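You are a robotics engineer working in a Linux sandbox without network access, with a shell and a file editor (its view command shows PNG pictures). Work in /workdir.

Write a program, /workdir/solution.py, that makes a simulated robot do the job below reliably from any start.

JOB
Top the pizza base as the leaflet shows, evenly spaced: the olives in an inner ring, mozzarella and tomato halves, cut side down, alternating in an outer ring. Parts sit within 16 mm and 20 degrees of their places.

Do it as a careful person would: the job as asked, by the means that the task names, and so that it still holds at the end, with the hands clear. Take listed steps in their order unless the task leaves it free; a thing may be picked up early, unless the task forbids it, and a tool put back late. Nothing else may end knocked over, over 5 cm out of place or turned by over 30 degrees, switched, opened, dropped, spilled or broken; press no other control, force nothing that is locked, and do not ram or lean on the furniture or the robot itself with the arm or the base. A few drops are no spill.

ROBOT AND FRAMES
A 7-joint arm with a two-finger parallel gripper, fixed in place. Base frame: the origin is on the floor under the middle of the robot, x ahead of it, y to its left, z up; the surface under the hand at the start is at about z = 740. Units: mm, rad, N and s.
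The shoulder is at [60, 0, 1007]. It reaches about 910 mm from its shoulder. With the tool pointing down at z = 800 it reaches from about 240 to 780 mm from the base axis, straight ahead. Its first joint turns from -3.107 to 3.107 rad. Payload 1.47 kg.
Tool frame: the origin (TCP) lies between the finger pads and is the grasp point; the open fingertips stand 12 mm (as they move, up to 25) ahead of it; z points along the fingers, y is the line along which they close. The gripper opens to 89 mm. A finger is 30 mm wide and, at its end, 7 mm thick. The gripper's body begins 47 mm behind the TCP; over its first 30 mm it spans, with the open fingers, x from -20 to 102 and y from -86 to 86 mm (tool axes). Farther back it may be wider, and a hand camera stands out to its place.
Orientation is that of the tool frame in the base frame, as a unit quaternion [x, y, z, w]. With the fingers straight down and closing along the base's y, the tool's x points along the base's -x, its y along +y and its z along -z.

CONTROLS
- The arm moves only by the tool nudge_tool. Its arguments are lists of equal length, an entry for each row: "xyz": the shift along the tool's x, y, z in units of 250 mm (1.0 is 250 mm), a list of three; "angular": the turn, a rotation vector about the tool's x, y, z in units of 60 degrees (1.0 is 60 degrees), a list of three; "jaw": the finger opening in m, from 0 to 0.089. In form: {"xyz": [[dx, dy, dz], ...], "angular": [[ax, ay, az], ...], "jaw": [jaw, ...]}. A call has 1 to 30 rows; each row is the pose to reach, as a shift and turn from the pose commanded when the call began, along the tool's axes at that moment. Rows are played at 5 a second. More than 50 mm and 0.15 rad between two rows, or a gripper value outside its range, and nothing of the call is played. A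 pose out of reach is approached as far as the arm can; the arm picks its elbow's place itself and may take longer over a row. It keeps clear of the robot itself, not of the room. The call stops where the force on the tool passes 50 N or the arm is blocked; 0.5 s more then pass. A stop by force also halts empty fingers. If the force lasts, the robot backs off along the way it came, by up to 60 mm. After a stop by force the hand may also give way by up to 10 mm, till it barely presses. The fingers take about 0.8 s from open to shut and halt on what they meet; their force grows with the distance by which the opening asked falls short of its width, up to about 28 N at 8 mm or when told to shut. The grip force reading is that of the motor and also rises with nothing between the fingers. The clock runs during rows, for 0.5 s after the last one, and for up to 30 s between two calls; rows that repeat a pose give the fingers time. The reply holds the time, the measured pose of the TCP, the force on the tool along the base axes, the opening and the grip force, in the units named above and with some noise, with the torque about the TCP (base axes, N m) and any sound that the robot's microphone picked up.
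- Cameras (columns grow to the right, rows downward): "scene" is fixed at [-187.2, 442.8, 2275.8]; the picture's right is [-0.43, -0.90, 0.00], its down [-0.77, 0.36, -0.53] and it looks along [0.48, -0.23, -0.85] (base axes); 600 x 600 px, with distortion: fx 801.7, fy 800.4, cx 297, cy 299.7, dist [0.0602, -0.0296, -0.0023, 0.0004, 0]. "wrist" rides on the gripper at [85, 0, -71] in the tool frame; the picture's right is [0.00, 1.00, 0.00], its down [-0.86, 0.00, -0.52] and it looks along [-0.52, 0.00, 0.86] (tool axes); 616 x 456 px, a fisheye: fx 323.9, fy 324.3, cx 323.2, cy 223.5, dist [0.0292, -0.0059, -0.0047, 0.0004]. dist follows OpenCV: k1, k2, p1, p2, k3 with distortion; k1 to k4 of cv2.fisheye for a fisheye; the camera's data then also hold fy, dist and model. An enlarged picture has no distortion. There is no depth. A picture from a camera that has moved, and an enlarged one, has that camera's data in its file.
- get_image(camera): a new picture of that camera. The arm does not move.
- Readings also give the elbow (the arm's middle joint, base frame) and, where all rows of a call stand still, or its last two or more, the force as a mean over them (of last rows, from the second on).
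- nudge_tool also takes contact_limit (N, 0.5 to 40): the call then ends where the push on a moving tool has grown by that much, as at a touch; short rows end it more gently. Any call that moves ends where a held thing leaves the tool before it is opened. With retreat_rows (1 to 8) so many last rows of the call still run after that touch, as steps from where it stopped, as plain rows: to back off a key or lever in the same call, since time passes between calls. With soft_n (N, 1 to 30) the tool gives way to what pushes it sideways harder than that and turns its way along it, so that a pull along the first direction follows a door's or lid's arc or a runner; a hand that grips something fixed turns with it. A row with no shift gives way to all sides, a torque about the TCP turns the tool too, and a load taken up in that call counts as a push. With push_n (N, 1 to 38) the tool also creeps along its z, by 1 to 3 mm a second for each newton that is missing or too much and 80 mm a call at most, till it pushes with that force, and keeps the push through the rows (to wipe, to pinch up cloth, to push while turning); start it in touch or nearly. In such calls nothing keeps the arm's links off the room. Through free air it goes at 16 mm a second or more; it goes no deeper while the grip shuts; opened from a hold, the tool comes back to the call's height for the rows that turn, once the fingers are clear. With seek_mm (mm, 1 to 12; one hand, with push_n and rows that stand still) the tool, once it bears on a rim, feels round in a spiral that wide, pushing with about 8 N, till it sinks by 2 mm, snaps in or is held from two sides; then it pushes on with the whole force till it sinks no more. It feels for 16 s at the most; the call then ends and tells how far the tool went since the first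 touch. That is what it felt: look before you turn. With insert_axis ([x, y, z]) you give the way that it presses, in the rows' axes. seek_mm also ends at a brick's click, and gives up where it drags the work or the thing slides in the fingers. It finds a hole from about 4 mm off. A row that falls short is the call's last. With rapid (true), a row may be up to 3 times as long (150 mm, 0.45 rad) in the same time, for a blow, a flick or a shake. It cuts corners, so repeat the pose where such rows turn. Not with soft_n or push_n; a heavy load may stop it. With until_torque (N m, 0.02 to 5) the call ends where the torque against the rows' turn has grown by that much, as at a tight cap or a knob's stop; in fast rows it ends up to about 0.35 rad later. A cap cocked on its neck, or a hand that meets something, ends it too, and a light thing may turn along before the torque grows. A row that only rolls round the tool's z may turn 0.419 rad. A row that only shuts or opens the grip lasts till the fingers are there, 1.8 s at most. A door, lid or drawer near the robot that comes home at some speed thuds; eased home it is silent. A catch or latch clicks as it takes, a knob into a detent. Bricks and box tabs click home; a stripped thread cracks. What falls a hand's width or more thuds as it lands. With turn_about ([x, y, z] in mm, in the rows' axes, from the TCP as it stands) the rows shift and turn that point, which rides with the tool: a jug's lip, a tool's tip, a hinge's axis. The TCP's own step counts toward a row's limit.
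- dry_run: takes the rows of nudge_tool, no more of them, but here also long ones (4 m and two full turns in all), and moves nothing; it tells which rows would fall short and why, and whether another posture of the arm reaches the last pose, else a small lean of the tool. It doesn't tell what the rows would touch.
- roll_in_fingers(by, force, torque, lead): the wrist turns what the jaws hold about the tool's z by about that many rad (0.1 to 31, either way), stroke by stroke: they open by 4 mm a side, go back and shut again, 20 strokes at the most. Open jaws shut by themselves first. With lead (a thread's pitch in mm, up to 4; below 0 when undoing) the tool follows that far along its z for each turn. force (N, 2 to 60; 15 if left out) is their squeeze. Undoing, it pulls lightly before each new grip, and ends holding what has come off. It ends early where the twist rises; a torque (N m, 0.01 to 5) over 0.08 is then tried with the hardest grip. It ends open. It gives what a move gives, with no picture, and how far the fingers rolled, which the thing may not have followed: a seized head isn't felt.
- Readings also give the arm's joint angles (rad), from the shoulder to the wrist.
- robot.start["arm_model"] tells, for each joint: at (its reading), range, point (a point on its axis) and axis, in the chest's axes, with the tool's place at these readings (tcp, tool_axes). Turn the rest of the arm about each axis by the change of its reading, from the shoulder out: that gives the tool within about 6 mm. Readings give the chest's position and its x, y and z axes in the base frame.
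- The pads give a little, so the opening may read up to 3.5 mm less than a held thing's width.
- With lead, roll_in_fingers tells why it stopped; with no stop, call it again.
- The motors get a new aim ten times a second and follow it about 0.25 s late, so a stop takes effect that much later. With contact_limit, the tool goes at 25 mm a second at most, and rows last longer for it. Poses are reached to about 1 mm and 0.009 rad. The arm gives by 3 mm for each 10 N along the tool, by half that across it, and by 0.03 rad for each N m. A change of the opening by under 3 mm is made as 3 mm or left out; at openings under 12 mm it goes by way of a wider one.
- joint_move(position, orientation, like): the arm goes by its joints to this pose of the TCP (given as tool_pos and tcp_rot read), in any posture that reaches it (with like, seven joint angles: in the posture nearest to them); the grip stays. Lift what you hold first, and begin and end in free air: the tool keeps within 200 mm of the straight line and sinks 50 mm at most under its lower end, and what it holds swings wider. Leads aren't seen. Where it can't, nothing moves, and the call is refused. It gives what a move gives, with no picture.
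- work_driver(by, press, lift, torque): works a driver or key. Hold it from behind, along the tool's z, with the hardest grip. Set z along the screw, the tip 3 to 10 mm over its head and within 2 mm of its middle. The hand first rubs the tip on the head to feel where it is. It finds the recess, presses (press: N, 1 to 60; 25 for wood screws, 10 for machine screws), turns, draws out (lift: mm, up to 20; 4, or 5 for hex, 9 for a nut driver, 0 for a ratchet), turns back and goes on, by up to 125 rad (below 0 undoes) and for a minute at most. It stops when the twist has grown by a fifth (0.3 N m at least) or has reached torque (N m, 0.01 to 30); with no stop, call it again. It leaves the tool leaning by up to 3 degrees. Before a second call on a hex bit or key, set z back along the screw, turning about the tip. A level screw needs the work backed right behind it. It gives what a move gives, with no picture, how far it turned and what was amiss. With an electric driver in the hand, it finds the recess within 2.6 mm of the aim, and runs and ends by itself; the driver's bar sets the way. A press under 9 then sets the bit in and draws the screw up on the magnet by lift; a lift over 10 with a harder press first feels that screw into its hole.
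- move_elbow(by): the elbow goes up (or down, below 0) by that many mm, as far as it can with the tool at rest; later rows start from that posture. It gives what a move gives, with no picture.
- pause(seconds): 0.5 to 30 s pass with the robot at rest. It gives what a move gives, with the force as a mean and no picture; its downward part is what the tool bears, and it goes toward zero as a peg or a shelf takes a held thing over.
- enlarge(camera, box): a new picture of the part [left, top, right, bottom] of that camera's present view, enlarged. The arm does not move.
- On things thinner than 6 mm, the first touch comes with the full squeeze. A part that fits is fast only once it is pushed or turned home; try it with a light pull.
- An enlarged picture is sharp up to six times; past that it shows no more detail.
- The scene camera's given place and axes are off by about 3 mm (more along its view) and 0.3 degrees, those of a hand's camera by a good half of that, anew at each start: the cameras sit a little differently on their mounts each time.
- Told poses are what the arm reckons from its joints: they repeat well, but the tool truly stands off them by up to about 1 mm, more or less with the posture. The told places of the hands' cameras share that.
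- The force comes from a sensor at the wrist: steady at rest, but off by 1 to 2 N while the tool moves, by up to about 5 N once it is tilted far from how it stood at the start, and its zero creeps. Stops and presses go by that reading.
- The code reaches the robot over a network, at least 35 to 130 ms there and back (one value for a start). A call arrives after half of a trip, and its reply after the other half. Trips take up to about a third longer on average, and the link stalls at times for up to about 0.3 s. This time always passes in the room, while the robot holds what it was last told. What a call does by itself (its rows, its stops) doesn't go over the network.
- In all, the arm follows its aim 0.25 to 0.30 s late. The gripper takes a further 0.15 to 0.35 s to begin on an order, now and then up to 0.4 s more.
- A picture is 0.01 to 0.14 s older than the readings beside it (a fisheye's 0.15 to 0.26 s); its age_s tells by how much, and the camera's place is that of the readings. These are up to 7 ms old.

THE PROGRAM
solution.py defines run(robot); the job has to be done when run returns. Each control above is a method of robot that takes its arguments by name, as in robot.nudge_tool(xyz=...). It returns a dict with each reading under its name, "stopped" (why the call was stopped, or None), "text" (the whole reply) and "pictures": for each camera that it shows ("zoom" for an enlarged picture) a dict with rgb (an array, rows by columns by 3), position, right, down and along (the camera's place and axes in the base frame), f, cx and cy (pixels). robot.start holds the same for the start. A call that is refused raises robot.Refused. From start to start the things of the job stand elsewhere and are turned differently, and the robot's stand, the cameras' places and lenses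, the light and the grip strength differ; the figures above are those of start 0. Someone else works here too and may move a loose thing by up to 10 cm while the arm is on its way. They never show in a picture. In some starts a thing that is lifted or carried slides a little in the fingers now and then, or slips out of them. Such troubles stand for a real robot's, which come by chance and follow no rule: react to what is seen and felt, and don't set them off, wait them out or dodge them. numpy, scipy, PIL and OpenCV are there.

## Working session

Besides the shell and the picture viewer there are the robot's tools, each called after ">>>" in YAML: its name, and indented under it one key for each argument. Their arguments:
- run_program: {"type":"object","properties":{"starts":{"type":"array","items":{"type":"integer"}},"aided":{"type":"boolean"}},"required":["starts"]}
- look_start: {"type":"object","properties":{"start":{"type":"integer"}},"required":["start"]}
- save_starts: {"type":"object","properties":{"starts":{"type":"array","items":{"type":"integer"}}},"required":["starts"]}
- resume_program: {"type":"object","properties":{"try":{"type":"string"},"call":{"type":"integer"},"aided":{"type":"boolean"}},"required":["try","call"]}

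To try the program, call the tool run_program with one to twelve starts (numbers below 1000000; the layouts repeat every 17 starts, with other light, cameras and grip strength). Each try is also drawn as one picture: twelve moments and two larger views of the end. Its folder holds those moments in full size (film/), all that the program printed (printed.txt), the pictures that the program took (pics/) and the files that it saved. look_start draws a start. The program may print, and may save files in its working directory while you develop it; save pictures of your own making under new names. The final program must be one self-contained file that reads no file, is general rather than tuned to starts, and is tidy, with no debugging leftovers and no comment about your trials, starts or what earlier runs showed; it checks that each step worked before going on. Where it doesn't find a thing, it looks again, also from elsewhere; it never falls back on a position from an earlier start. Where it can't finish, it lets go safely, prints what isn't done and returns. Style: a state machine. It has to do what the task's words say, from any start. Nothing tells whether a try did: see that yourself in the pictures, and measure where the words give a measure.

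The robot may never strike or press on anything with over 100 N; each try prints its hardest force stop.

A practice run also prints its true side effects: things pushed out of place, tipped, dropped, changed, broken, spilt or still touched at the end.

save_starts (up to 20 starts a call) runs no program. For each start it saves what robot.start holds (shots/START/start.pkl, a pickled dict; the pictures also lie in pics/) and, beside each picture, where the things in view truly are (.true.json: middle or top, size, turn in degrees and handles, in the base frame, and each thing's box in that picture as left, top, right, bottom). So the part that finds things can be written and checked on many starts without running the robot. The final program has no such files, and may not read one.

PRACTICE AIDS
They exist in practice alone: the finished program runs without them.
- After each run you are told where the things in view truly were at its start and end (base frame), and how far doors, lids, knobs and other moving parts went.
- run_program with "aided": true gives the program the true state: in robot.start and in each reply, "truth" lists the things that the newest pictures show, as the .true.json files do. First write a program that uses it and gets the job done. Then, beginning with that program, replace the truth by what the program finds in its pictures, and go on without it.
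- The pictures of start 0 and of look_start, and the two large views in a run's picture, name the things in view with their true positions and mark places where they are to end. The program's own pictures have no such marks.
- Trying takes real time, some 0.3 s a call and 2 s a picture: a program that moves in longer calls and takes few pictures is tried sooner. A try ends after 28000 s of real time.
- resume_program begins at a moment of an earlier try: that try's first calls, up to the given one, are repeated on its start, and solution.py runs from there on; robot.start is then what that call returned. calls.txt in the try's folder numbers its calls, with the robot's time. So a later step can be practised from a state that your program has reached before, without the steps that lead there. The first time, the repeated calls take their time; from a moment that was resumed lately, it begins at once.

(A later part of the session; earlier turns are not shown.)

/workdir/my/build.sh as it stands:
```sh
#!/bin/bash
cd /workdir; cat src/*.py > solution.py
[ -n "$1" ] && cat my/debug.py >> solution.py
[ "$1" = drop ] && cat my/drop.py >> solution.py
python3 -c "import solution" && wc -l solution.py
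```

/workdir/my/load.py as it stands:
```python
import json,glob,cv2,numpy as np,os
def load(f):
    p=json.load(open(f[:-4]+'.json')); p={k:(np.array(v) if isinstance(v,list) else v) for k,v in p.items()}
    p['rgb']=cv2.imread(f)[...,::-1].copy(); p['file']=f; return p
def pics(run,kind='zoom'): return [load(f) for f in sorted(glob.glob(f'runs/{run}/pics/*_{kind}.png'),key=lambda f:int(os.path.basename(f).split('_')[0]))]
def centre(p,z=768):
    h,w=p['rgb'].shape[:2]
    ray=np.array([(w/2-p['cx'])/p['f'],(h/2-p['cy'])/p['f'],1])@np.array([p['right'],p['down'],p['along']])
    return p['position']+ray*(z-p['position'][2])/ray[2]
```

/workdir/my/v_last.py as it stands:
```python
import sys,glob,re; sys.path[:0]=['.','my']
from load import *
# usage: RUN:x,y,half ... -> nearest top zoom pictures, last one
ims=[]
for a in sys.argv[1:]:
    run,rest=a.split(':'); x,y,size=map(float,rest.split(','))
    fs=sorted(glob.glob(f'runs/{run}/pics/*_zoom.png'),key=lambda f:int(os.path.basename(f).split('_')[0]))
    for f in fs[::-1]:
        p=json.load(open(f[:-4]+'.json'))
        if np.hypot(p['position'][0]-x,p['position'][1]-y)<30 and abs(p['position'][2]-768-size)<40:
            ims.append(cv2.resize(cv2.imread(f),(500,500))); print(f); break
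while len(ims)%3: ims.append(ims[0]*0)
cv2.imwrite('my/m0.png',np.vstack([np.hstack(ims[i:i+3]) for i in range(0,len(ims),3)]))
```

```bash
cd /workdir; cat src/40_arm.py
```

```text
# ---------------------------------------------------------------- the arm

SHOULDER = np.array([60.0, 0.0, 1007.0])
EASY_POSTURE = [0.0, 0.0, 0.0, 1.5, 0.0, 1.3, 0.0]
CARRY_Z = TOP_Z + 44              # the TCP travels at this height or above
LOOK_TILT = 22 * DEG              # points the hand camera nearly straight down
FINGER_HALF_WIDTH, FINGER_THICKNESS = 15.0, 7.0
WIDE_OPEN = 88.0                  # keeps the fingers out of the hand camera's view
PINCH = 3.2                       # closing by this much too far holds soft food without harming it
HOLDING_FORCE = 1.0               # less than this on the fingers, and they are empty


class Interrupted(Exception):
    """A step did not go as planned."""


class FellShort(Interrupted):
    """The joints ran out of room."""


def finger_lead(opening):
    """How far the fingertips stand ahead of the TCP."""
    return float(np.interp(opening, (0, 20, 30, 40, 60, 89), (25, 26, 25.6, 24.8, 21.8, 12.5)))


class Pose(NamedTuple):
    """The tool points down with its camera's side toward psi, and then tips that way by tilt."""
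    pos: np.ndarray
    psi: float
    tilt: float = 0.0

    @property
    def rot(self):
        c, s, ct, st = np.cos(self.psi), np.sin(self.psi), np.cos(self.tilt), np.sin(self.tilt)
        return np.array([[c * ct, s, c * st], [s * ct, -c, s * st], [st, 0.0, -ct]])

    @property
    def twist(self):
        """The last joint's turn, roughly; it can't pass through half a turn."""
        return wrap(self.psi - heading(self.pos))

    @property
    def stretch(self):
        """Distance from the shoulder to the wrist."""
        along = self.rot[:, 2]
        flange = self.pos - 247 * along - SHOULDER
        return np.hypot(flange @ along, np.linalg.norm(np.cross(flange, along)) - 76)

    def place(self, points):
        """Points of the tool frame, in the base frame."""
        return self.pos + points @ self.rot.T

    def at(self, z):
        return self._replace(pos=at_height(self.pos, z))

    def raised(self, by):
        return self.at(self.pos[2] + by)


READY = Pose(np.array([420.0, 0.0, 980.0]), 0.0)
STRAIGHT_WRIST = Pose(np.array([560.0, 0.0, 1080.0]), 0.0, 60 * DEG)    # halfway from a wrist that is bent backward


def line(start, end, step=45.0, lever=320.0):
    """Poses from one to another that keep off the base and within the last joint's range; a rad counts as lever mm."""
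    psi, last_psi = (heading(pose.pos) + pose.twist for pose in (start, end))
    length = max(np.linalg.norm(end.pos - start.pos), lever * np.hypot(last_psi - psi, end.tilt - start.tilt))
    count = int(length / step) + 1
    nearest = min(280, apart(start.pos, UP), apart(end.pos, UP))
    poses = []
    for share in np.arange(1, count + 1) / count:
        pos = start.pos + share * (end.pos - start.pos)
        pos[:2] *= max(1, nearest / apart(pos, UP))
        poses.append(Pose(pos, psi + share * (last_psi - psi), start.tilt + share * (end.tilt - start.tilt)))
    return poses


class Arm:
    """The robot's controls, in terms of poses in the base frame."""

    def __init__(self, robot):
        self.robot = robot
        self.read(robot.pause(seconds=0.5))
        self.jaw = WIDE_OPEN
        self.lens = robot.get_image(camera="wrist")["pictures"]["wrist"]
        self.gains = white_balance(self.lens)
        self.eye = (self.lens["position"] - self.pos) @ self.rot
        self.eye_axes = {axis: self.lens[axis] @ self.rot for axis in ("right", "down", "along")}

    def read(self, reply):
        self.pos = np.array(reply["tool_pos"], float)
        self.rot = Rotation.from_quat(reply["tcp_rot"]).as_matrix()
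        self.gap, self.squeeze = reply["finger_gap"], reply["finger_force"]
        self.bent_back = reply["joint angles"][5] < -0.3            # a wrist like that soon runs out of room
        return reply.get("stopped")

    @property
    def pose(self):
        psi = heading(self.rot[:, 1]) + np.pi / 2
        return Pose(self.pos, psi, float(np.arctan2(self.rot[:, 2] @ level(psi), -self.rot[2, 2])))

    @property
    def holding(self):
        return self.squeeze > HOLDING_FORCE

    def rows(self, poses):
        shifts = np.array([(pose.pos - self.pos) @ self.rot for pose in poses])
        turns = np.array([Rotation.from_matrix(self.rot.T @ pose.rot).as_rotvec() for pose in poses])
        return dict(xyz=(shifts / 250).tolist(), angular=(turns / (60 * DEG)).tolist(),
                    jaw=[self.jaw / 1000] * len(poses))

    def follow(self, poses, **guard):
        """Go through poses; returns why the arm stopped early, if it did."""
        for first in range(0, len(poses), 22):
            stopped = self.read(self.robot.nudge_tool(**self.rows(poses[first:first + 22]), **guard))
            if stopped:
                return stopped
        return None

    def move(self, *goals, step=45.0):
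        """Go through free air, in straight lines."""
        poses = [self.pose]
        for goal in goals:
            poses += line(poses[-1], goal, step)
        stopped = self.follow(poses[1:] + poses[-1:])
        if stopped:
            raise Interrupted(stopped)
        askew = Rotation.from_matrix(self.rot.T @ goals[-1].rot).magnitude()
        if np.linalg.norm(self.pos - goals[-1].pos) > 12 or askew > 4 * DEG:
            raise FellShort("the arm fell short of its goal")

    def travel(self, goal, step=45.0):
        """Go to a pose, rising clear of the toppings first, and by way of an easy posture if need be."""
        if self.bent_back:
            self.unwind()
        rise = [self.pose.at(CARRY_Z)] if self.pos[2] < CARRY_Z - 5 else []
        try:
            self.move(*rise, goal, step=step)
        except FellShort:
            self.unwind()
            self.move(goal, step=step)

    def sink(self, goal, step, force):
        """Go slowly until something is felt; returns whether something was."""
        return bool(self.follow(line(self.pose, goal, step), contact_limit=force))

    def can_visit(self, *goals):
        poses = [self.pose]
        for goal in goals:
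            poses += line(poses[-1], goal, 150, 210)
        return "would fall short" not in self.robot.dry_run(**self.rows(poses[1:31]))["text"]

    def set_jaw(self, opening):
        self.jaw = opening
        self.read(self.robot.nudge_tool(xyz=[[0, 0, 0]] * 3, angular=[[0, 0, 0]] * 3, jaw=[opening / 1000] * 3))

    def grip(self, width):
        """Close on something soft of about this width, just firmly enough; returns whether it is held."""
        self.set_jaw(width - PINCH)
        if self.holding and self.squeeze < 2.5:
            width = self.gap
            self.set_jaw(width + 4)                                 # the jaws make no small changes
            self.set_jaw(width - PINCH)
        return self.holding

    def let_go(self, opening):
        """Open no wider than there is room for, and rise clear."""
        self.set_jaw(opening)
        self.move(self.pose.at(max(self.pos[2], CARRY_Z)), step=12)
        self.jaw = WIDE_OPEN

    def swing(self, goal):
        """Go by the joints to a pose, in an easy posture; returns whether there was a way."""
        try:
            self.read(self.robot.joint_move(position=goal.pos.tolist(), like=EASY_POSTURE,
                                            orientation=Rotation.from_matrix(goal.rot).as_quat().tolist()))
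        except self.robot.Refused:
            return False
        return True

    def unwind(self):
        """Rise and, if there is a way, bring the joints to a posture with room to turn either way."""
        if self.pos[2] < 940:
            self.follow(line(self.pose, self.pose.at(950)))
        if self.pos[2] > CARRY_Z + 45 and not self.swing(READY):
            self.swing(STRAIGHT_WRIST)
            self.swing(READY)

    def balanced(self, picture):
        return dict(picture, rgb=picture["rgb"] * self.gains)

    def picture(self):
        return self.balanced(self.robot.get_image(camera="wrist")["pictures"]["wrist"])

    def enlarge(self, point, half):
        """An enlarged picture of what lies within half of a point."""
        lens = dict(self.lens, position=self.pos + self.rot @ self.eye,
                    **{axis: self.rot @ v for axis, v in self.eye_axes.items()})
        middle = project(lens, point)
        reach = half * lens["f"] / np.linalg.norm(point - lens["position"])
        box = np.clip([middle - reach, middle + reach], 0, lens["rgb"].shape[1::-1]).round().astype(int)
        if min(box[1] - box[0]) < 24:
            return self.picture()
        return self.balanced(self.robot.enlarge(camera="wrist", box=box.ravel().tolist())["pictures"]["zoom"])

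    def hover(self, point, height, back=0.0, left=0.0):
        """Bring the hand camera over a point, or beside that, as nearly as the arm can."""
        psi = heading(point) + (np.pi / 2 if apart(point, UP) < 480 else 0)
        aim = Pose(point + height * UP - back * level(psi) + left * level(psi + np.pi / 2), psi, LOOK_TILT)
        pos = aim.place(-self.eye)
        outward, reach, z = level(heading(pos)), max(apart(pos, UP), 255), max(pos[2], CARRY_Z)
        while reach > 400 and aim._replace(pos=reach * outward + z * UP).stretch > 625:
            reach -= 10
        self.travel(aim._replace(pos=reach * outward + z * UP))

    def look(self, point, half, height, back=0.0, left=0.0):
        self.hover(point, height, back, left)
        return self.enlarge(point, half)
```

```bash
cd /workdir; cat src/60_job.py
```

```text
# ---------------------------------------------------------------- the job

MOST_PICKS, MOST_TRIES, MOST_UPSETS, MOST_VAIN_SWEEPS = 100, 20, 25, 4
CLOSE_VIEWS = ((160, 30, 120), (185, 70, 120), (160, 5, 95))        # camera's height, and its offsets for side views


class Job:
    """The state machine. Each state is a method that returns the next one, or None at the end."""

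    def __init__(self, robot):
        self.arm = Arm(robot)
        self.board = self.pizza = None
        self.loose = []           # toppings seen, but not yet checked to be in their places
        self.placed = {}          # (kind, index of the place) -> the topping checked there
        self.target = self.plan = None
        self.origin = None        # while a topping is carried, the pose in which it was taken
        self.reviewed = False     # no topping has been handled since the last look at the whole pizza
        self.step = STEPS[0]
        self.abandoned = set()    # kinds of which no more can be found or taken
        self.misses = []          # sightings that came to nothing
        self.failures = []        # poses in which a grip failed
        self.height_errors = []   # felt minus seen height, for each topping taken
        self.picks = self.upsets = self.vain_sweeps = self.corrections = 0

    def run(self):
        state = self.begin
        while state:
            try:
                state = state()
            except (Interrupted, self.arm.robot.Refused) as trouble:
                print(f"{state.__name__}: {trouble}")
                if isinstance(trouble, FellShort) and state in (self.pick, self.carry):
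                    self.failures.append(self.plan.grip.pose)
                self.upsets += 1
                state = self.recover if self.upsets <= MOST_UPSETS + 3 else None
        missing = [f"{len(self.free_places(kind))} x {kind.name}" for kind in STEPS if self.free_places(kind)]
        print("Not done: " + ", ".join(missing) + " not in place." if missing else "The pizza is topped.")

    # ------------------------------------------------------------ states that look

    def begin(self):
        self.arm.unwind()
        return self.locate

    def locate(self):
        """Find the pizza and its board from high above, trying other viewpoints if need be."""
        arm = self.arm
        for y in (0.0, 250.0, -250.0):
            arm.hover(np.array([560.0 - 40 * (self.upsets % 3), y, FOOD_Z]), 400)
            middle = find_sauce(arm.picture())
            if middle is not None:
                arm.hover(middle, 420)
                board = find_board(arm.picture(), middle)
                if board:
                    self.pizza, self.board = Pizza(middle), board
                    return self.survey
        raise Interrupted("no pizza in sight")

    def survey(self):
        """Sweep the board and the counter before it for loose toppings; after a vain sweep, from other places."""
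        half, height = (135, 300) if self.vain_sweeps < 2 else (210, 360)
        back, left = ((20, 0), (70, 50), (40, -50))[self.vain_sweeps % 3]
        seen = []
        for row, way in ((60, 1), (-185, -1)):
            for column in way * np.linspace(-1, 1, 4) * (self.board.half_length - 100):
                middle = at_height(self.board.point(row, column), FOOD_Z)
                picture = self.arm.look(middle, half + 25, height, back, left)
                seen += spot_parts(picture, middle, half, LIKELY_SIGHTING if self.vain_sweeps else CLEAR_SIGHTING)
        self.loose = [part for part in thin_out(seen) if self.is_news(part)
                      and not self.board.off_limits(at_height(part.pos, COUNTER_Z))]
        return self.review

    def review(self):
        """Look at the whole pizza from above: where it lies, and whether what was placed is still there."""
        self.pizza, picture = self.measure_pizza()
        middle = self.pizza.pos + 10 * UP
        seen = [part for part in spot_parts(picture, middle, 130, FAINT_SIGHTING) if self.on_pizza(part.pos)]
        strays = [part for part in seen if part.score > CLEAR_SIGHTING or apart(part.pos, middle) < SAUCE_RADIUS - 6]
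        for key, part in list(self.placed.items()):
            if not (any(part.matches(other, 5) for other in seen) and self.place_of(part, LOOSE_FIT) == key):
                del self.placed[key]
                strays.append(Part(part.kind, part.pos, 0.0))
        self.loose = [part for part in self.loose if not self.on_pizza(part.pos)]
        self.loose += [part for part in thin_out(strays) if self.is_news(part)]
        self.reviewed = True
        return self.choose

    def choose(self):
        """Decide which topping comes next. Strays on the pizza go first, and a step ends with a review."""
        open_steps = [kind for kind in STEPS if self.free_places(kind) and kind not in self.abandoned]
        step = open_steps[0] if open_steps else STEPS[-1]
        if (step is not self.step or not open_steps) and not self.reviewed:
            return self.review
        self.step = step
        strays = [part for part in self.loose if self.on_pizza(part.pos)]
        if not (open_steps or strays):
            return self.finish
        wanted = (strays or [part for part in self.loose if part.kind is step]
                  or [part for part in self.loose if part.kind.resembles(step) and part.axes is None])
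        if not wanted:
            self.vain_sweeps += 1
            if self.vain_sweeps <= MOST_VAIN_SWEEPS:
                return self.locate
            self.abandoned.add(step)
            self.vain_sweeps = 0
            return self.choose
        self.target = max(wanted, key=self.priority)
        return self.inspect

    def inspect(self):
        """Measure the target from three sides; accept it where it is, or plan to move it."""
        self.loose = [part for part in self.loose if part is not self.target]
        guess = self.target.pos
        height, back, left = CLOSE_VIEWS[self.doubts(self.target) % len(CLOSE_VIEWS)]
        top = self.arm.look(guess, 75, height)
        seen = spot_parts(top, guess, 65, LIKELY_SIGHTING)
        near = [part for part in seen if part.matches(self.target, 45) and not self.is_placed(part)]
        part = None
        if near:
            sighting = min(near, key=lambda other: apart(other.pos, guess) - 40 * other.score)
            sides = [self.arm.look(sighting.pos, 40, height - 5, back, way * left) for way in (-1, 1)]
            part = fit_part([top, *sides], sighting)
        if not part:                                                # nothing goes onto a pizza that is in doubt
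            self.misses.append(self.target)
            return self.review if self.on_pizza(guess) else self.choose
        clutter = Clutter(top, part)
        part.pos = part.pos + self.height_error * UP
        self.target = part
        self.loose = [other for other in self.loose if not other.matches(part, 18)]
        key = self.place_of(part, CLOSE_FIT if self.corrections < 2 else LOOSE_FIT)
        if key and key not in self.placed:
            self.placed[key] = part
            self.corrections = self.vain_sweeps = 0
            return self.choose
        if part.kind is not self.step and not self.on_pizza(part.pos):
            self.loose.append(part)
            return self.choose
        if self.picks >= MOST_PICKS:
            return self.finish
        neighbours = [other for other in seen if other.score > CLEAR_SIGHTING]
        self.plan = self.make_plan(part, clutter, neighbours) if self.tries(part) < MOST_TRIES else None
        if not self.plan:
            print(f"no way to take the {part.kind.name} at {part.pos.round()}")
            self.misses.append(part)
            return self.choose
        return self.pick

    # ------------------------------------------------------------ states that handle

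    def pick(self):
        """Make sure that the topping is still there, feel for the ground beside it, grip it and lift it."""
        arm, grip, part = self.arm, self.plan.grip, self.target
        self.picks += 1
        self.corrections += self.on_pizza(part.pos)
        self.reviewed = False
        arm.jaw = grip.opening
        arm.travel(grip.pose.at(CARRY_Z))
        if self.tries(part) < 2 and not unmoved(arm.enlarge(part.pos, 45), part):
            return self.retry("it is no longer where it was")
        felt = self.feel_ground(grip)
        if felt is None:                                            # it lies on top of something
            arm.move(grip.pose)
        elif felt < self.height_doubt:
            arm.move(grip.pose.raised(felt))
        else:                                                       # a rim or a neighbour stopped the fingers
            self.plan = self.plan.gripped_higher(felt + 1 - grip.slack)
            if self.plan.grip.depth < max(LEAST_DEPTH, -2 - self.tries(part)):
                return self.retry("the fingers can't get down beside it")
            arm.move(self.plan.grip.pose)
        if not arm.grip(self.plan.grip.width):
            return self.retry("the fingers hold nothing")
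        if felt is not None and abs(felt) < self.height_doubt and not part.tipped:
            self.height_errors.append(felt + self.height_error)
        self.origin = arm.pose
        arm.move(arm.pose.raised(10), step=5)
        return self.carry

    def carry(self):
        """Take the topping low across the board, and check the pizza before going down on it."""
        arm, goal = self.arm, self.plan.pose.at(CARRY_Z)
        arm.travel(goal, step=15 if self.target.tipped else 30)
        if arm.holding and self.on_pizza(self.plan.spot) and not still_there(arm.picture(), self.pizza):
            now = self.measure_pizza()[0]
            if apart(now.pos, self.pizza.pos) > 4 or abs(wrap(now.yaw - self.pizza.yaw)) > 3 * DEG:
                raise Interrupted("the pizza has moved")
            arm.travel(goal, step=30)
        if not arm.holding:
            raise Interrupted(f"the {self.target.kind.name} slipped out")
        return self.put_down

    def put_down(self):
        """Set the topping down by feel and let go; it is then inspected where it has come to rest."""
        if not self.lower(self.plan.pose):
            name = self.target.kind.name
            raise Interrupted(f"something is under the {name}" if self.arm.holding else f"the {name} slipped out")
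        self.release()
        self.target = Part(self.target.kind, self.plan.spot + 10 * UP)
        return self.inspect

    def recover(self):
        """Put back what is still held, get clear, and start afresh from what can be seen."""
        arm = self.arm
        if self.origin:
            origin, self.origin = self.origin, arm.pose.at(COUNTER_Z + 25)      # here, should the way back fail too
            if arm.holding:
                arm.travel(origin.at(CARRY_Z), step=30)
                self.lower(origin)
            self.release()
        self.reviewed = False
        arm.unwind()
        arm.jaw = WIDE_OPEN
        return self.locate if self.upsets <= MOST_UPSETS else None

    def finish(self):
        self.arm.unwind()

    # ------------------------------------------------------------ pieces of states

    def measure_pizza(self):
        """The pizza as seen from right above it, and the picture that shows it."""
        for height, back in ((310, 15), (340, 50), (280, 0)):
            picture = self.arm.look(self.pizza.pos, 150, height, back)
            pizza = fit_pizza(picture, self.pizza.pos)
            if pizza:
                return pizza, picture
        raise Interrupted("the pizza is not where it was")

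    def feel_ground(self, grip):
        """Touch down with the fingertips: how much higher than expected that was, or None if they met nothing."""
        arm, touch = self.arm, grip.touch
        lowest = touch.at(grip.part.foot - lowest_tip(grip.opening, touch.tilt) - self.height_doubt - 5)
        if arm.sink(touch.raised(self.height_doubt + 1), 2.5, 3.0) or arm.sink(lowest, 0.8, 1.5):
            return arm.pos[2] - touch.pos[2]
        return None

    def lower(self, goal):
        """Lower what is held until it touches; returns whether that was at about the expected height."""
        if self.arm.sink(goal.raised(9), 3.0, 3.0):
            return False
        self.arm.sink(goal.raised(-7), 0.8, 1.5)
        return True

    def release(self):
        self.origin = None
        self.arm.let_go(self.plan.grip.width + 5)

    def retry(self, why):
        print(f"{self.target.kind.name}: {why}")
        self.failures.append(self.plan.grip.pose)
        self.loose.append(self.target)
        self.arm.let_go(self.plan.grip.opening)
        return self.choose

    def make_plan(self, part, clutter, neighbours):
        """The best plan that the arm can follow: onto the pizza if the topping is ready, else onto the counter."""
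        known = thin_out([*self.placed.values(), *neighbours])
        known += [other for other in self.loose if apart(other.pos, part.pos) > 70 and other.score > 0.5]
        others = [other for other in known if apart(other.pos, part.pos) > 12]
        planner = Planner(self.board, self.pizza, others, self.failures)
        grips = planner.grips(part, clutter)
        ways = [partial(planner.onto_counter, *planner.bare_spot())]
        if not part.tipped and STEPS.index(part.kind) <= STEPS.index(self.step):
            places = [self.pizza.place(part.kind, index) for index in self.free_places(part.kind)]
            ways.insert(0, partial(planner.onto_pizza, places))
        for way in ways:
            plans = best_plans(grips, way)
            if plans and not self.can_follow(plans[0]):
                self.arm.unwind()
            for plan in filter(self.can_follow, plans):
                return plan
        return None

    def can_follow(self, plan):
        start, goal = plan.grip.pose, plan.pose
        return self.arm.can_visit(start.at(CARRY_Z), start, start.at(CARRY_Z), goal.at(CARRY_Z), goal)

    # ------------------------------------------------------------ bookkeeping

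    @property
    def height_error(self):
        return float(np.median(self.height_errors[-3:])) if self.height_errors else 0.0

    @property
    def height_doubt(self):
        return 5.0 if self.height_errors else 8.0

    def on_pizza(self, pos):
        return apart(pos, self.pizza.pos) < SAUCE_RADIUS + 8

    def is_placed(self, part):
        return any(apart(part.pos, other.pos) < 12 for other in self.placed.values())

    def is_news(self, part):
        return not self.is_placed(part) and self.doubts(part) < len(CLOSE_VIEWS)

    def doubts(self, part):
        """How many looks at this spot have come to nothing."""
        return sum(part.matches(miss, 15) for miss in self.misses)

    def tries(self, part):
        """How many grips have failed where this topping lies."""
        return sum(apart(pose.pos, part.pos) < 30 for pose in self.failures)

    def priority(self, part):
        """Sure sightings go first, and of those the far ones, which leave the hand the least choice of places."""
        return 3000 * min(part.score, 0.55) + apart(part.pos, SHOULDER) - 150 * self.tries(part)

    def free_places(self, kind):
        return [index for index in range(PER_RING) if (kind, index) not in self.placed]

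    def place_of(self, part, fit):
        """The place in which a measured topping sits right, if any."""
        shift, angle = fit
        for index in range(PER_RING):
            spot, outward = self.pizza.place(part.kind, index)
            turned = part.kind.lies and abs(wrap(part.yaw - outward)) > angle
            if apart(part.pos, spot) < shift and not part.tipped and not turned:
                return part.kind, index
        return None


def run(robot):
    Job(robot).run()
```

```bash
cd /workdir; cat src/50_plan.py
```

```text
# ---------------------------------------------------------------- planning grips

TIP_GAP = 1.8                     # the fingertips stay this far above what a topping lies on
GOOD_DEPTH = 7.0                  # they need go no farther than this past its waist
LEAST_DEPTH = -6.0                # if something stops them, a grip this far short of it may still hold
FALLS_FLAT = 42 * DEG             # let go with less lean, it settles the right way up
PROPPED = 65 * DEG                # a half that keeps a smaller lean has something under its cut
TILT_RANGE = (-38 * DEG, 63 * DEG)                                  # with these the hand clears a bare counter
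HAND_CORNERS = np.array([[102, 35, -62], [102, -35, -62], [-22, 55, -47], [-22, -55, -47], [-50, 0, -150.0]])


@dataclass
class Grip:
    """A way to take a topping."""
    part: Part
    pose: Pose
    width: float
    margin: float                 # room between each finger and the topping on the way down
    slack: float                  # room under the fingertips
    cost: float = 0.0

    @property
    def opening(self):
        return self.width + 2 * self.margin

    @property
    def depth(self):
        return finger_lead(self.width) - self.held(self.part.waist)[2]

    @property
    def touch(self):
        """The pose in which the open fingertips should meet what is under them."""
        tilt = self.pose.tilt
        return self.pose.raised(lowest_tip(self.width, tilt) - lowest_tip(self.opening, tilt) - self.slack)

    def held(self, points):
        """Points of the topping, in the tool frame."""
        return (points - self.pose.pos) @ self.pose.rot

    def set_down(self, spot, psi, tilt):
        """The pose in which the hand first meets the ground with the topping over spot, and how far that then drops."""
        rot = Pose(spot, psi, tilt).rot
        part_foot = (self.held(self.part.body) @ rot[2]).min()
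        foot = min(part_foot, lowest_tip(self.width, tilt))
        return Pose(at_height(spot - rot @ self.held(self.part.pos), spot[2] - foot), psi, tilt), part_foot - foot


class Plan(NamedTuple):
    """A grip, and where the topping is let go: over spot, with the hand in this pose."""
    cost: float
    grip: Grip
    spot: np.ndarray
    pose: Pose

    def gripped_higher(self, by):
        """The plan that is left when the fingers can't go as deep as was meant."""
        grip = replace(self.grip, pose=self.grip.pose.raised(by))
        grip.width *= np.cos(np.arcsin(np.clip(grip.depth / grip.part.kind.radius, -0.7, 0)))
        return self._replace(grip=grip, pose=grip.set_down(self.spot, self.pose.psi, self.pose.tilt)[0])


def lowest_tip(opening, tilt):
    """Height of the lowest corner of a fingertip, from the TCP."""
    return -finger_lead(opening) * np.cos(tilt) - FINGER_HALF_WIDTH * abs(np.sin(tilt))


def footprint(pose, opening):
    """Points over the ground that the fingers need, at the height of their tips."""
    rise = 18 * np.tan(pose.tilt)
    along = np.linspace(-FINGER_HALF_WIDTH - 1 - max(rise, 0), FINGER_HALF_WIDTH + 1 - min(rise, 0), 13)
    across = np.linspace(-1, 1, 21) * (opening / 2 + FINGER_THICKNESS + 1)
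    tips = pose.place(UP * finger_lead(opening))
    return (tips + along[:, None, None] * level(pose.psi) + across[:, None] * pose.rot[:, 1]).reshape(-1, 3)


class Planner:
    """Weighs the ways to take one topping and to put it down, among the things around it."""

    def __init__(self, board, pizza, others, failures):
        self.board, self.pizza, self.failures = board, pizza, failures
        self.others = np.array([[*part.pos[:2], part.kind.radius] for part in others]).reshape(-1, 3)

    def room(self, points):
        """For each point, the distance to the nearest other topping as seen from above."""
        gaps = np.linalg.norm(points[:, None, :2] - self.others[:, :2], axis=-1) - self.others[:, 2]
        return gaps.min(1, initial=200.0)

    def pose_cost(self, pose, opening):
        """What speaks against a pose: reach, twist, the hand's body and crowded fingers."""
        corners = pose.place(HAND_CORNERS)
        crowded = self.board.covers(corners, 15) | (self.room(corners) < 40)
        if (pose.stretch > 640 or abs(pose.twist) > 152 * DEG or self.board.off_limits(corners).any()
                or np.any(corners[:, 2] < np.where(crowded, TOP_Z + 4, COUNTER_Z + 10))):
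            return np.inf
        return (max(pose.stretch - 620, 0) / 3 + abs(pose.twist) ** 2 / 3 + abs(pose.tilt) / (10 * DEG)
                + max(7 - self.room(footprint(pose, opening)).min(), 0) ** 2 / 4)

    def setbacks(self, pose):
        """How much a pose is like those in which a grip has failed."""
        return sum((abs(other.rot[:, 1] @ pose.rot[:, 1]) > 0.94)
                   * (1 + int(other.rot[:, 2] @ pose.rot[:, 2] > 0.99) + int(apart(other.pos, pose.pos) < 3))
                   for other in self.failures if apart(other.pos, pose.pos) < 30)

    def grips(self, part, clutter):
        """Usable grips on a topping, best first."""
        kind, axis, body, waist = part.kind, part.axes[:, 2], part.body, part.waist
        floors = np.array([UP, axis] if kind is TOMATO and part.lean < PROPPED else [UP]).T
        psis = heading(axis) + np.arange(0, 360, 90 if kind.lies and not part.tipped else 15) * DEG
        tilts = np.array((-38, -26, -13, 0, 13, 26, 39) if part.tipped else (-22, -11, 0, 9, 18, 27)) * DEG
        found = []
        for psi, tilt, shift, margin in product(psis, tilts, (-8, -4, 0, 4, 8), (5.0, 3.0)):
            rot = Pose(waist, psi, tilt).rot
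            skew = abs(axis @ rot[:, 1])
            if skew > 0.27 and (part.tipped or skew < 0.9):
                continue
            width = np.ptp(body @ rot[:, 1]) if kind.lies else 2 * kind.radius
            span = FINGER_HALF_WIDTH, width / 2 + margin + FINGER_THICKNESS, 0
            tips = waist + (np.multiply(list(product((-1, 1), (-1, 1), (0,))), span) - (shift, 0, 0)) @ rot.T
            room, descent = (tips @ floors).min(0) - (body @ floors).min(0), np.maximum(-rot[:, 2] @ floors, 0.1)
            depth = min(GOOD_DEPTH, *(room - TIP_GAP) / descent)
            if depth < (-1 if part.tipped else 2):
                continue
            pose = Pose(waist - rot @ (shift, 0, finger_lead(width) - depth), psi, tilt)
            grip = Grip(part, pose, width, margin, min((room - depth * descent) / floors[2]))
            grip.cost = (self.pose_cost(pose, grip.opening) + 60 * clutter.under(footprint(pose, grip.opening))
                         + (GOOD_DEPTH - depth) ** 2 / 2 + (shift / 6) ** 2 + 1.5 * (5 - margin) + 8 * skew
                         + 6 * self.setbacks(pose))
            if np.isfinite(grip.cost):
                found.append(grip)
        return sorted(found, key=lambda grip: grip.cost)

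    def onto_pizza(self, places, grip):
        """Plans that put a topping which sits right on one of these places, if nothing else lies there."""
        part = grip.part
        for spot, outward in places:
            if self.room(spot[None])[0] < part.kind.radius + 2:
                continue
            matching = grip.pose.psi + outward - part.yaw
            if part.kind.lies:
                choices = [(matching, 0)]
            elif part.kind.oval:
                choices = [(matching + k * np.pi / 2, 12 * (k % 2)) for k in range(4)]
            else:
                choices = [(outward + k * np.pi / 2, 0) for k in range(4)]
            for psi, cost in choices:
                pose = grip.set_down(spot, psi, grip.pose.tilt)[0]
                opening = grip.width + 5
                outermost = np.linalg.norm((footprint(pose, opening) - self.pizza.pos)[:, :2], axis=1).max()
                over_crust = max(outermost + 2 - SAUCE_RADIUS, 0)
                cost += self.pose_cost(pose, opening) + over_crust + abs(pose.twist - grip.pose.twist) / 2
                if apart(part.pos, spot) > 25:
                    cost += 3
                yield Plan(grip.cost + cost, grip, spot, pose)

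    def bare_spot(self):
        """A place on the counter in front of the board, and a heading, that leave room to tip the hand."""
        def rate(choice):
            spot, psi = choice
            lane = spot + np.linspace(-300, 120, 15)[:, None] * level(psi)
            return (min(self.room(lane).min(), 70) + min(self.room(spot[None])[0], 90)
                    + min(apart(spot, self.pizza.pos) - PAN_RADIUS, 60) - abs(spot[1]) / 20 + np.sin(psi))

        left = heading(self.board.back) + np.pi / 2
        return max(((at_height(self.board.point(-self.board.half_depth - 85, offset), COUNTER_Z), psi)
                    for offset in range(-240, 241, 40) for psi in (left, left - np.pi)), key=rate)

    def onto_counter(self, spot, psi, grip):
        """Plans that put a topping on the bare counter, turned as far toward upright as the hand can."""
        axis = grip.part.axes[:, 2] @ grip.pose.rot
        for tilt in np.linspace(*TILT_RANGE, 21):
            pose, drop = grip.set_down(spot, psi, tilt)
            lean = grip.part.kind.lean(pose.rot @ axis) / DEG
            if lean < FALLS_FLAT / DEG:
                cost = lean / 4 + drop / 2
            else:
                cost = 40 + abs(lean - grip.part.kind.fallback / DEG) + 3 * drop
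            yield Plan(grip.cost + cost + abs(tilt) / (15 * DEG), grip, spot, pose)


def best_plans(grips, complete, count=16):
    """The cheapest plans that complete(grip) offers, one for each way to hold the hand."""
    plans = []
    for grip in grips:
        if len(plans) >= count and grip.cost > plans[count - 1].cost:
            break
        rivals = [plan for plan in plans if plan.grip.pose[1:] == grip.pose[1:]]
        best = min([*rivals, *complete(grip)], key=lambda plan: plan.cost, default=None)
        if best and np.isfinite(best.cost):
            plans = [plan for plan in plans if plan.grip.pose[1:] != grip.pose[1:]]
            plans = sorted([*plans, best], key=lambda plan: plan.cost)
    return plans[:count]
```

```bash
cd /workdir; python3 my/v_last.py 032_start223:590,-70,310 032_start224:640,-120,310 032_start226:590,-70,310 032_start228:590,-70,310; my/build.sh dbg; cat my/t225.py >> solution.py; python3 -c "import solution"; ls runs | tail -8; cat my/debug.py
```

```text
runs/032_start223/pics/643_zoom.png
runs/032_start224/pics/573_zoom.png
runs/032_start226/pics/595_zoom.png
runs/032_start228/pics/598_zoom.png
1391 solution.py
031_start222
032_start223
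032_start224
032_start225
032_start226
032_start228
033_start225
034_start225


# ==== development only
import time as _time, pickle as _pickle
_orig_run = run
class _Spy:
    def __init__(s, robot): s.r = robot; s.Refused = robot.Refused; s.start = robot.start; s.truth = robot.start.get('truth'); s.t = 0; s.n = 0; s.zooms = []
    def __getattr__(s, name):
        f = getattr(s.r, name)
        def call(**kw):
            r = f(**kw); s.n += 1
            if r.get('truth'): s.truth = r['truth']
            s.t = r.get('time_s', s.t)
            if name == 'nudge_tool' and ('contact_limit' in kw or not np.any(kw['xyz']) or r['stopped']):
                print('      #%d t=%.1f rows %d lim %s z=%.1f F=%s jaw %.1f gap %.1f sq %.1f %s' % (s.n, s.t, len(kw['jaw']), kw.get('contact_limit'), r['tool_pos'][2], r['ft_force'], kw['jaw'][-1] * 1000, r['finger_gap'], r['finger_force'], (r['stopped'] or '')[:110]))
            if name == 'dry_run' and 'would fall short' in r: print('      dry', r['text'][:300].replace('\n', ' | '))
            if 'sound' in r.get('text', '') or 'heard' in r.get('text', ''): print('      SOUND', [l for l in r['text'].split('\n') if 'sound' in l or 'heard' in l])
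            if 'joint angles' in r: s.q = r['joint angles']
            return r
        return call
def _near(part):
    T = [t for t in (_spy.truth or []) if part.kind.name.split()[0] in t['name']]
    if not T: return ''
    t = min(T, key=lambda t: apart(t.get('centre', t.get('middle')), part.pos)); c = np.array(t.get('centre', t.get('middle')))
    return 'err %s tilt %s yaw %s' % ((part.pos - c).round(1), t.get('tilt'), t['yaw']) if apart(c, part.pos) < 25 else ''
_fit = fit_part
_fits = []
def fit_part(pictures, guess):
    p = _fit(pictures, guess); kind = (p or guess).kind
    print('    fit', kind.name, None if p is None else '%s sc %.2f lean %.0f yaw %.0f foot %.1f %s' % (p.pos.round(1), p.score, p.lean / DEG, p.yaw / DEG, p.foot, _near(p)))
    if p is None or p.score < 0.6 or p.tipped: _pickle.dump((kind.name, pictures, guess.pos), open('fit_%d.pkl' % _spy.n, 'wb'))
    return p
def _trace(name):
    f = getattr(Job, name)
    def state(self):
        print('[%s] #%d t=%.0f real=%.0f' % (name, _spy.n, _spy.t, _time.time() - _t0), ('%s %s' % (self.target.kind.name, self.target.pos.round())) if name == 'inspect' else '')
        if name == 'pick':
            p = self.plan; g = p.grip
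            print('    plan %.1f grip %.1f psi %.0f tilt %.0f w %.1f m %.0f slack %.1f held %s stretch %.0f -> %s psi %.0f tilt %.0f z %.1f' % (p.cost, g.cost, wrap(g.pose.psi) / DEG, g.pose.tilt / DEG, g.width, g.margin, g.slack, g.held(g.part.pos).round(1), g.pose.stretch, p.spot.round(), wrap(p.pose.psi) / DEG, p.pose.tilt / DEG, p.pose.pos[2]))
        out = f(self)
        if name == 'locate': print('    board', self.board.pos.round(), round(heading(self.board.back) / DEG, 1), round(self.board.half_depth), round(self.board.half_length), 'gains', self.arm.gains.round(2))
        if name in ('survey', 'review'): print('    pizza', self.pizza and (self.pizza.pos.round(1), round(wrap(self.pizza.yaw) / DEG)), 'placed', len(self.placed), 'loose', [(p.kind.name[0], int(p.pos[0]), int(p.pos[1]), int(p.score * 100)) for p in self.loose])
        if name in ('pick', 'carry'): print('    errs', np.round(self.height_errors[-1:], 1), 'sq', self.arm.squeeze, 'q', _spy.q)
        return out
    state.__name__ = name
    setattr(Job, name, state)
for _n in 'locate survey review inspect pick carry put_down recover finish'.split(): _trace(_n)
def run(robot):
    global _spy, _t0
    _t0 = _time.time(); _spy = _Spy(robot)
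    _orig_run(_spy)
    print('\n' * 2500)
```

View /workdir/my/m0.png

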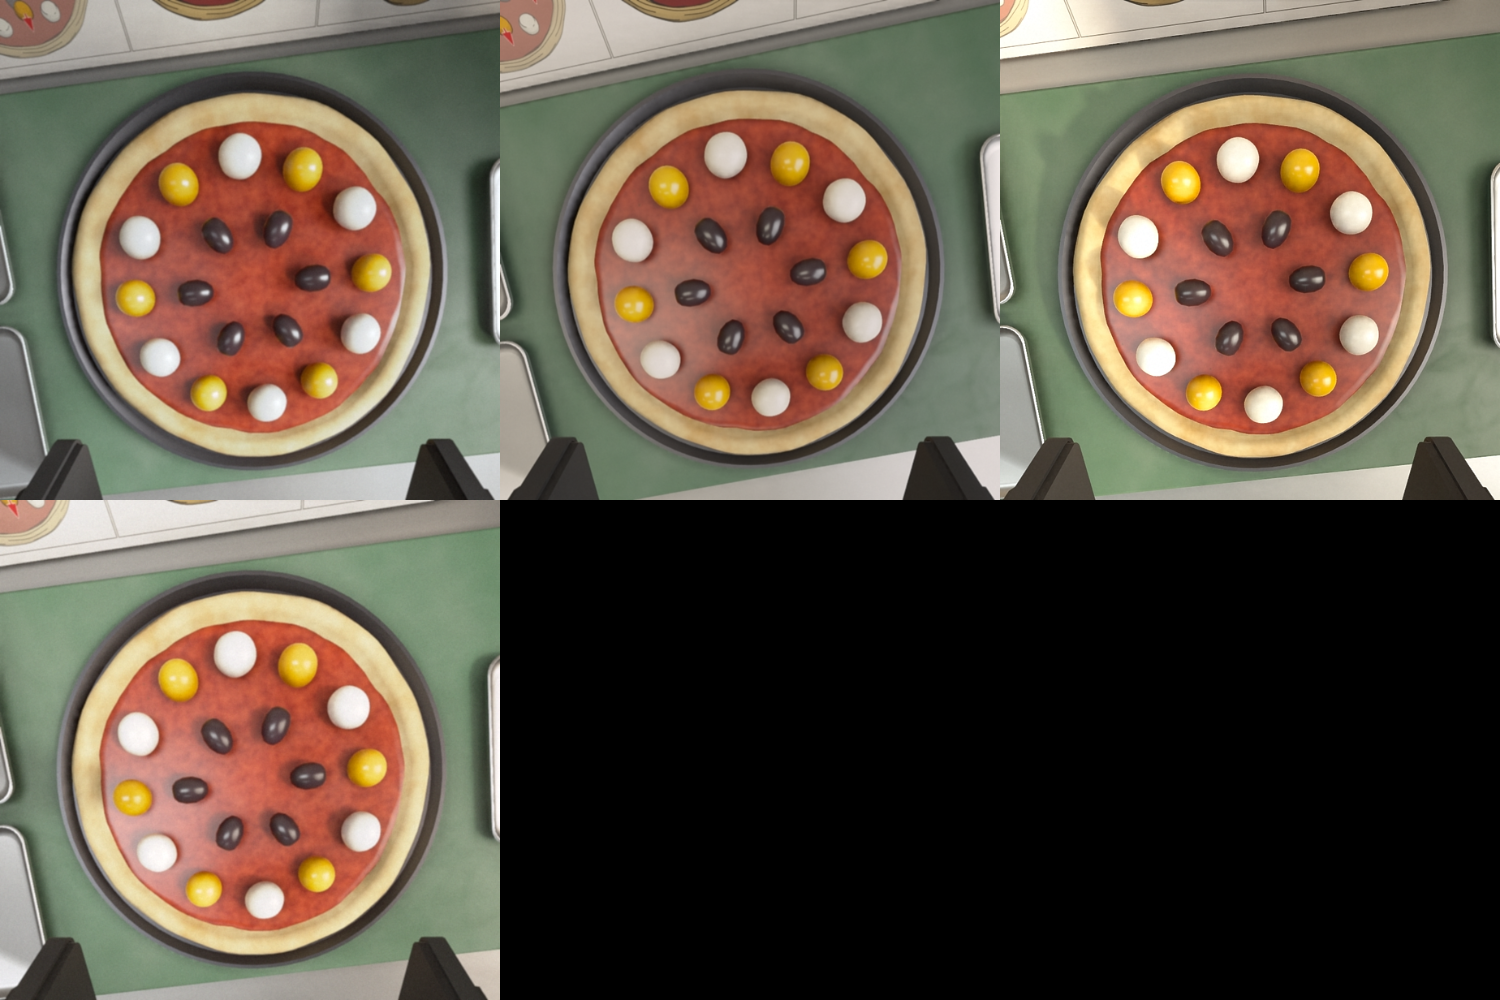

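>>> resume_program:
  try: "032_start225"
  call: 571

```text
start 225: the program ran to its end; ended at 926 s after 42 calls; force stops 0; side effects: topping tomato2 is still touched; picture: runs/035_start225/film.png
truly, at the start (base frame, mm): pizza base middle [605.0, -70.0, 764.0], turned -90.0 degrees; black olive middle [577.0, -289.0, 767.0], turned -90.0 degrees; black olive middle [573.0, -348.0, 767.0], turned -23.0 degrees; black olive middle [577.0, -409.0, 767.0], turned 44.0 degrees; black olive middle [633.0, -291.0, 767.0], turned 111.0 degrees; black olive middle [637.0, -352.0, 767.0], turned 178.0 degrees; black olive middle [634.0, -409.0, 767.0], turned -115.0 degrees; mozzarella ball middle [655.0, 270.0, 769.0], turned -90.0 degrees; mozzarella ball middle [651.0, 212.0, 769.0], turned -23.0 degrees; mozzarella ball middle [655.0, 151.0, 769.0], turned 44.0 degrees; mozzarella ball middle [711.0, 269.0, 769.0], turned 111.0 degrees; mozzarella ball middle [715.0, 208.0, 769.0], turned 178.0 degrees; mozzarella ball middle [711.0, 151.0, 769.0], turned -115.0 degrees; cherry tomato half middle [431.0, 262.0, 756.0], turned -166.0 degrees; cherry tomato half middle [475.0, 196.0, 768.0], turned -90.0 degrees; cherry tomato half middle [430.0, 121.0, 756.0], turned -49.0 degrees
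truly, at the end (base frame, mm): pizza base middle [605.0, -70.0, 764.0], turned -90.0 degrees; black olive middle [607.0, -112.0, 774.0], turned -90.0 degrees; black olive middle [607.0, -31.0, 774.0], turned 90.0 degrees; black olive middle [644.0, -51.0, 774.0], turned 30.0 degrees; black olive middle [569.0, -51.0, 774.0], turned 150.0 degrees; black olive middle [571.0, -93.0, 774.0], turned -150.0 degrees; black olive middle [642.0, -93.0, 774.0], turned -30.0 degrees; mozzarella ball middle [651.0, 5.0, 776.0], turned -114.0 degrees; mozzarella ball middle [650.0, -146.0, 776.0], turned -63.0 degrees; mozzarella ball middle [695.0, -72.0, 776.0], turned 8.0 degrees; mozzarella ball middle [563.0, -148.0, 776.0], turned 57.0 degrees; mozzarella ball middle [562.0, 6.0, 776.0], turned 124.0 degrees; mozzarella ball middle [518.0, -72.0, 776.0], turned -174.0 degrees; cherry tomato half middle [605.0, -159.0, 775.0], turned -72.0 degrees; cherry tomato half middle [530.0, -115.0, 775.0], turned -141.0 degrees; cherry tomato half middle [681.0, -113.0, 795.0], turned 37.0 degrees
```

```bash
cd /workdir; grep -v '^$' runs/035_start225/printed.txt | cut -c1-330 | head -90
```

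```text
{'at': [-0.5777, 0.01972, -0.05184, 1.86593, 0.00052, 1.2528, 2.51066], 'range': [[-3.05433, 3.05433], [-2.02458, 2.05949], [-3.05433, 3.05433], [-0.05236, 3.15905], [-3.05433, 3.05433], [-1.65806, 3.10669], [-3.05433, 3.05433]], 'point': [[60.0, 0.0, 0.0], [60.0, 0.0, 0.0], [64.9, -3.2, 292.9], [107.3, -34.1, 291.9], [389.9, -2
         pause 0 [558.1, -22.9, 831.8] q [0.761, 0.213, -0.754, 2.454, 0.178, 0.161, 0.134] elbow [156.9, 42.9, 1285.1]
[inspect] #2 t=849 real=2 tomato half [431. 122. 768.]
         nudge_tool 16 [445.5, 71.9, 832.5] q [0.26, 0.044, -0.244, 2.426, 0.527, 0.841, -2.217] elbow [125.0, 4.1, 1298.1]
         nudge_tool 4 [571.5, 77.2, 831.6] q [0.255, 0.426, -0.272, 1.909, 0.572, 1.025, -2.203] elbow [224.9, 28.9, 1252.9]
         nudge_tool 7 [339.9, 12.5, 830.9] q [0.157, -0.288, -0.346, 2.761, 0.33, 0.85, -2.26] elbow [27.2, -23.0, 1302.0]
    fit tomato half [431.6 123.2 756.3] sc 0.78 lean 36 yaw -1 foot 740.3 
[pick] #10 t=857 real=15 
    plan 12.7 grip 12.3 psi 3 tilt 39 w 26.2 m 5 slack 2.2 held [-3.8 -0.  18.2] stretch 194 -> [365.   5. 740.] psi 90 tilt 2 z 768.5
         nudge_tool 14 [423.5, 122.7, 832.4] q [-0.948, -0.353, 1.47, 2.571, 3.042, -0.012, -2.463] elbow [46.2, 109.0, 1284.0]
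      #13 t=866.1 rows 22 lim 3.0 z=779.2 F=[0.2, -0.6, -0.1] jaw 36.2 gap 36.0 sq 0.2 
         nudge_tool 22 [423.3, 122.0, 779.2] q [-1.176, -0.625, 1.878, 2.625, 2.719, 0.209, -1.831] elbow [36.0, 189.0, 1235.0]
      #14 t=869.7 rows 22 lim 1.5 z=769.2 F=[-0.5, 0.3, -0.2] jaw 36.2 gap 36.0 sq 0.2 stopped in row 15: the force on the tool changed by as much as was asked; the commanded pose now lies on the r
         nudge_tool 22 [423.4, 122.1, 769.2] q [-1.21, -0.663, 1.923, 2.621, 2.737, 0.243, -1.817] elbow [36.9, 198.9, 1227.1]
         nudge_tool 2 [422.6, 123.5, 771.5] q [-1.199, -0.649, 1.913, 2.625, 2.724, 0.236, -1.817] elbow [36.9, 196.0, 1230.0]
      #16 t=872.3 rows 3 lim None z=771.5 F=[0.1, 0.0, 0.4] jaw 23.0 gap 25.2 sq 4.9 
         nudge_tool 3 [422.9, 123.9, 771.5] q [-1.199, -0.649, 1.913, 2.623, 2.723, 0.236, -1.817] elbow [36.9, 196.0, 1230.0]
         nudge_tool 4 [422.9, 123.3, 781.8] q [-1.162, -0.616, 1.864, 2.628, 2.697, 0.206, -1.817] elbow [34.0, 186.8, 1237.2]
    errs [] sq 5.6 q [-1.162, -0.616, 1.864, 2.628, 2.697, 0.206, -1.817]
[carry] #17 t=874 real=33 
         nudge_tool 22 [393.4, 65.8, 832.1] q [-0.3, -0.34, 0.508, 2.854, 0.944, 0.454, -1.442] elbow [15.0, 41.0, 1298.0]
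         nudge_tool 19 [365.1, 8.6, 832.0] q [-0.421, -0.347, 0.463, 2.787, 0.307, 0.695, -1.801] elbow [19.0, 44.0, 1298.9]
    errs [] sq 4.9 q [-0.421, -0.347, 0.463, 2.787, 0.307, 0.695, -1.801]
[put_down] #19 t=883 real=47 
      #20 t=887.8 rows 19 lim 3.0 z=777.5 F=[0.1, -0.2, 0.5] jaw 23.0 gap 25.2 sq 5.3 
         nudge_tool 19 [364.8, 8.4, 777.5] q [-0.447, -0.134, 0.501, 2.834, 0.243, 0.435, -1.751] elbow [76.0, 20.1, 1304.0]
      #21 t=891.5 rows 20 lim 1.5 z=767.4 F=[0.3, 0.0, 0.6] jaw 23.0 gap 25.2 sq 5.1 stopped in row 16: the force on the tool changed by as much as was asked; the commanded pose now lies on the r
         nudge_tool 20 [364.9, 8.8, 767.4] q [-0.456, -0.086, 0.501, 2.831, 0.218, 0.396, -1.737] elbow [89.9, 13.1, 1303.1]
      #22 t=893.1 rows 3 lim None z=767.5 F=[0.0, -0.3, 0.4] jaw 31.2 gap 30.8 sq 0.1 
         nudge_tool 3 [364.3, 7.7, 767.5] q [-0.452, -0.089, 0.494, 2.836, 0.243, 0.389, -1.763] elbow [89.0, 14.0, 1303.1]
         nudge_tool 7 [364.1, 8.6, 832.3] q [-0.398, -0.353, 0.435, 2.798, 0.311, 0.688, -1.808] elbow [16.0, 41.9, 1297.8]
[inspect] #23 t=895 real=61 tomato half [365.   5. 750.]
         nudge_tool 4 [365.1, -46.7, 832.0] q [-0.457, -0.192, 0.101, 2.677, 0.499, 0.864, -2.307] elbow [58.2, 7.1, 1305.2]
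         nudge_tool 4 [486.4, -75.0, 831.5] q [-0.431, 0.183, 0.108, 2.244, 0.438, 0.895, -2.213] elbow [158.0, -39.1, 1286.2]
         nudge_tool 7 [245.5, -78.2, 831.6] q [-0.658, -0.538, -0.033, 2.946, 0.325, 1.014, -2.484] elbow [-24.2, 62.9, 1286.0]
    fit tomato half [364.6   5.5 750.7] sc 0.86 lean 0 yaw 0 foot 740.7 
[pick] #31 t=901 real=72 
    plan 5.9 grip 2.7 psi -15 tilt 0 w 26.2 m 5 slack 1.8 held [ 0.   0.  17.6] stretch 229 -> [ 681. -114.  765.] psi -30 tilt 0 z 792.6
         nudge_tool 15 [365.3, 5.1, 832.9] q [-0.693, -0.422, 0.764, 2.78, 0.445, 0.728, -0.051] elbow [18.0, 82.1, 1290.0]
      #34 t=911.3 rows 22 lim 3.0 z=779.3 F=[0.1, -0.3, 0.6] jaw 36.2 gap 36.4 sq 0.0 
         nudge_tool 22 [364.2, 4.5, 779.3] q [-0.785, -0.19, 0.876, 2.831, 0.335, 0.452, 0.044] elbow [73.2, 44.0, 1300.9]
      #35 t=912.3 rows 2 lim 3.0 z=774.9 F=[-0.1, -0.2, 1.0] jaw 36.2 gap 36.4 sq 0.1 
         nudge_tool 2 [364.8, 5.7, 774.9] q [-0.798, -0.164, 0.888, 2.833, 0.307, 0.429, 0.059] elbow [78.1, 39.0, 1300.9]
      #36 t=915.8 rows 22 lim 1.5 z=764.9 F=[0.2, -0.2, 0.4] jaw 36.2 gap 36.4 sq 0.5 stopped in row 15: the force on the tool changed by as much as was asked; the commanded pose now lies on the r
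         nudge_tool 22 [365.1, 5.9, 764.9] q [-0.846, -0.101, 0.916, 2.831, 0.215, 0.382, 0.129] elbow [92.1, 26.1, 1301.9]
         nudge_tool 2 [364.4, 5.0, 766.8] q [-0.834, -0.117, 0.909, 2.833, 0.237, 0.393, 0.11] elbow [89.1, 29.0, 1301.9]
      #38 t=918.4 rows 3 lim None z=766.8 F=[0.0, -0.3, 0.8] jaw 23.0 gap 25.2 sq 6.1 
         nudge_tool 3 [364.4, 5.0, 766.8] q [-0.834, -0.117, 0.909, 2.833, 0.237, 0.394, 0.11] elbow [89.1, 29.0, 1301.9]
         nudge_tool 4 [364.3, 5.1, 777.1] q [-0.791, -0.176, 0.88, 2.829, 0.312, 0.447, 0.058] elbow [76.1, 41.1, 1301.0]
    errs [-0.9] sq 6.4 q [-0.791, -0.176, 0.88, 2.829, 0.312, 0.447, 0.058]
[carry] #39 t=920 real=91 
         nudge_tool 15 [680.7, -114.8, 831.5] q [-0.588, 0.766, 0.555, 1.449, -0.431, 1.051, 0.583] elbow [271.0, -106.9, 1187.0]
    errs [-0.9] sq 7.0 q [-0.588, 0.766, 0.555, 1.449, -0.431, 1.051, 0.583]
[put_down] #41 t=924 real=97 
      #42 t=925.9 rows 10 lim 3.0 z=811.5 F=[-0.2, -0.3, 0.5] jaw 23.0 gap 25.2 sq 6.8 stopped in row 9: the force on the tool changed by as much as was asked; the commanded pose now lies on the ro
         nudge_tool 10 [681.4, -113.8, 811.5] q [-0.595, 0.803, 0.565, 1.457, -0.464, 1.018, 0.602] elbow [276.0, -112.1, 1179.1]
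INTERRUPTED something is under the tomato half
```

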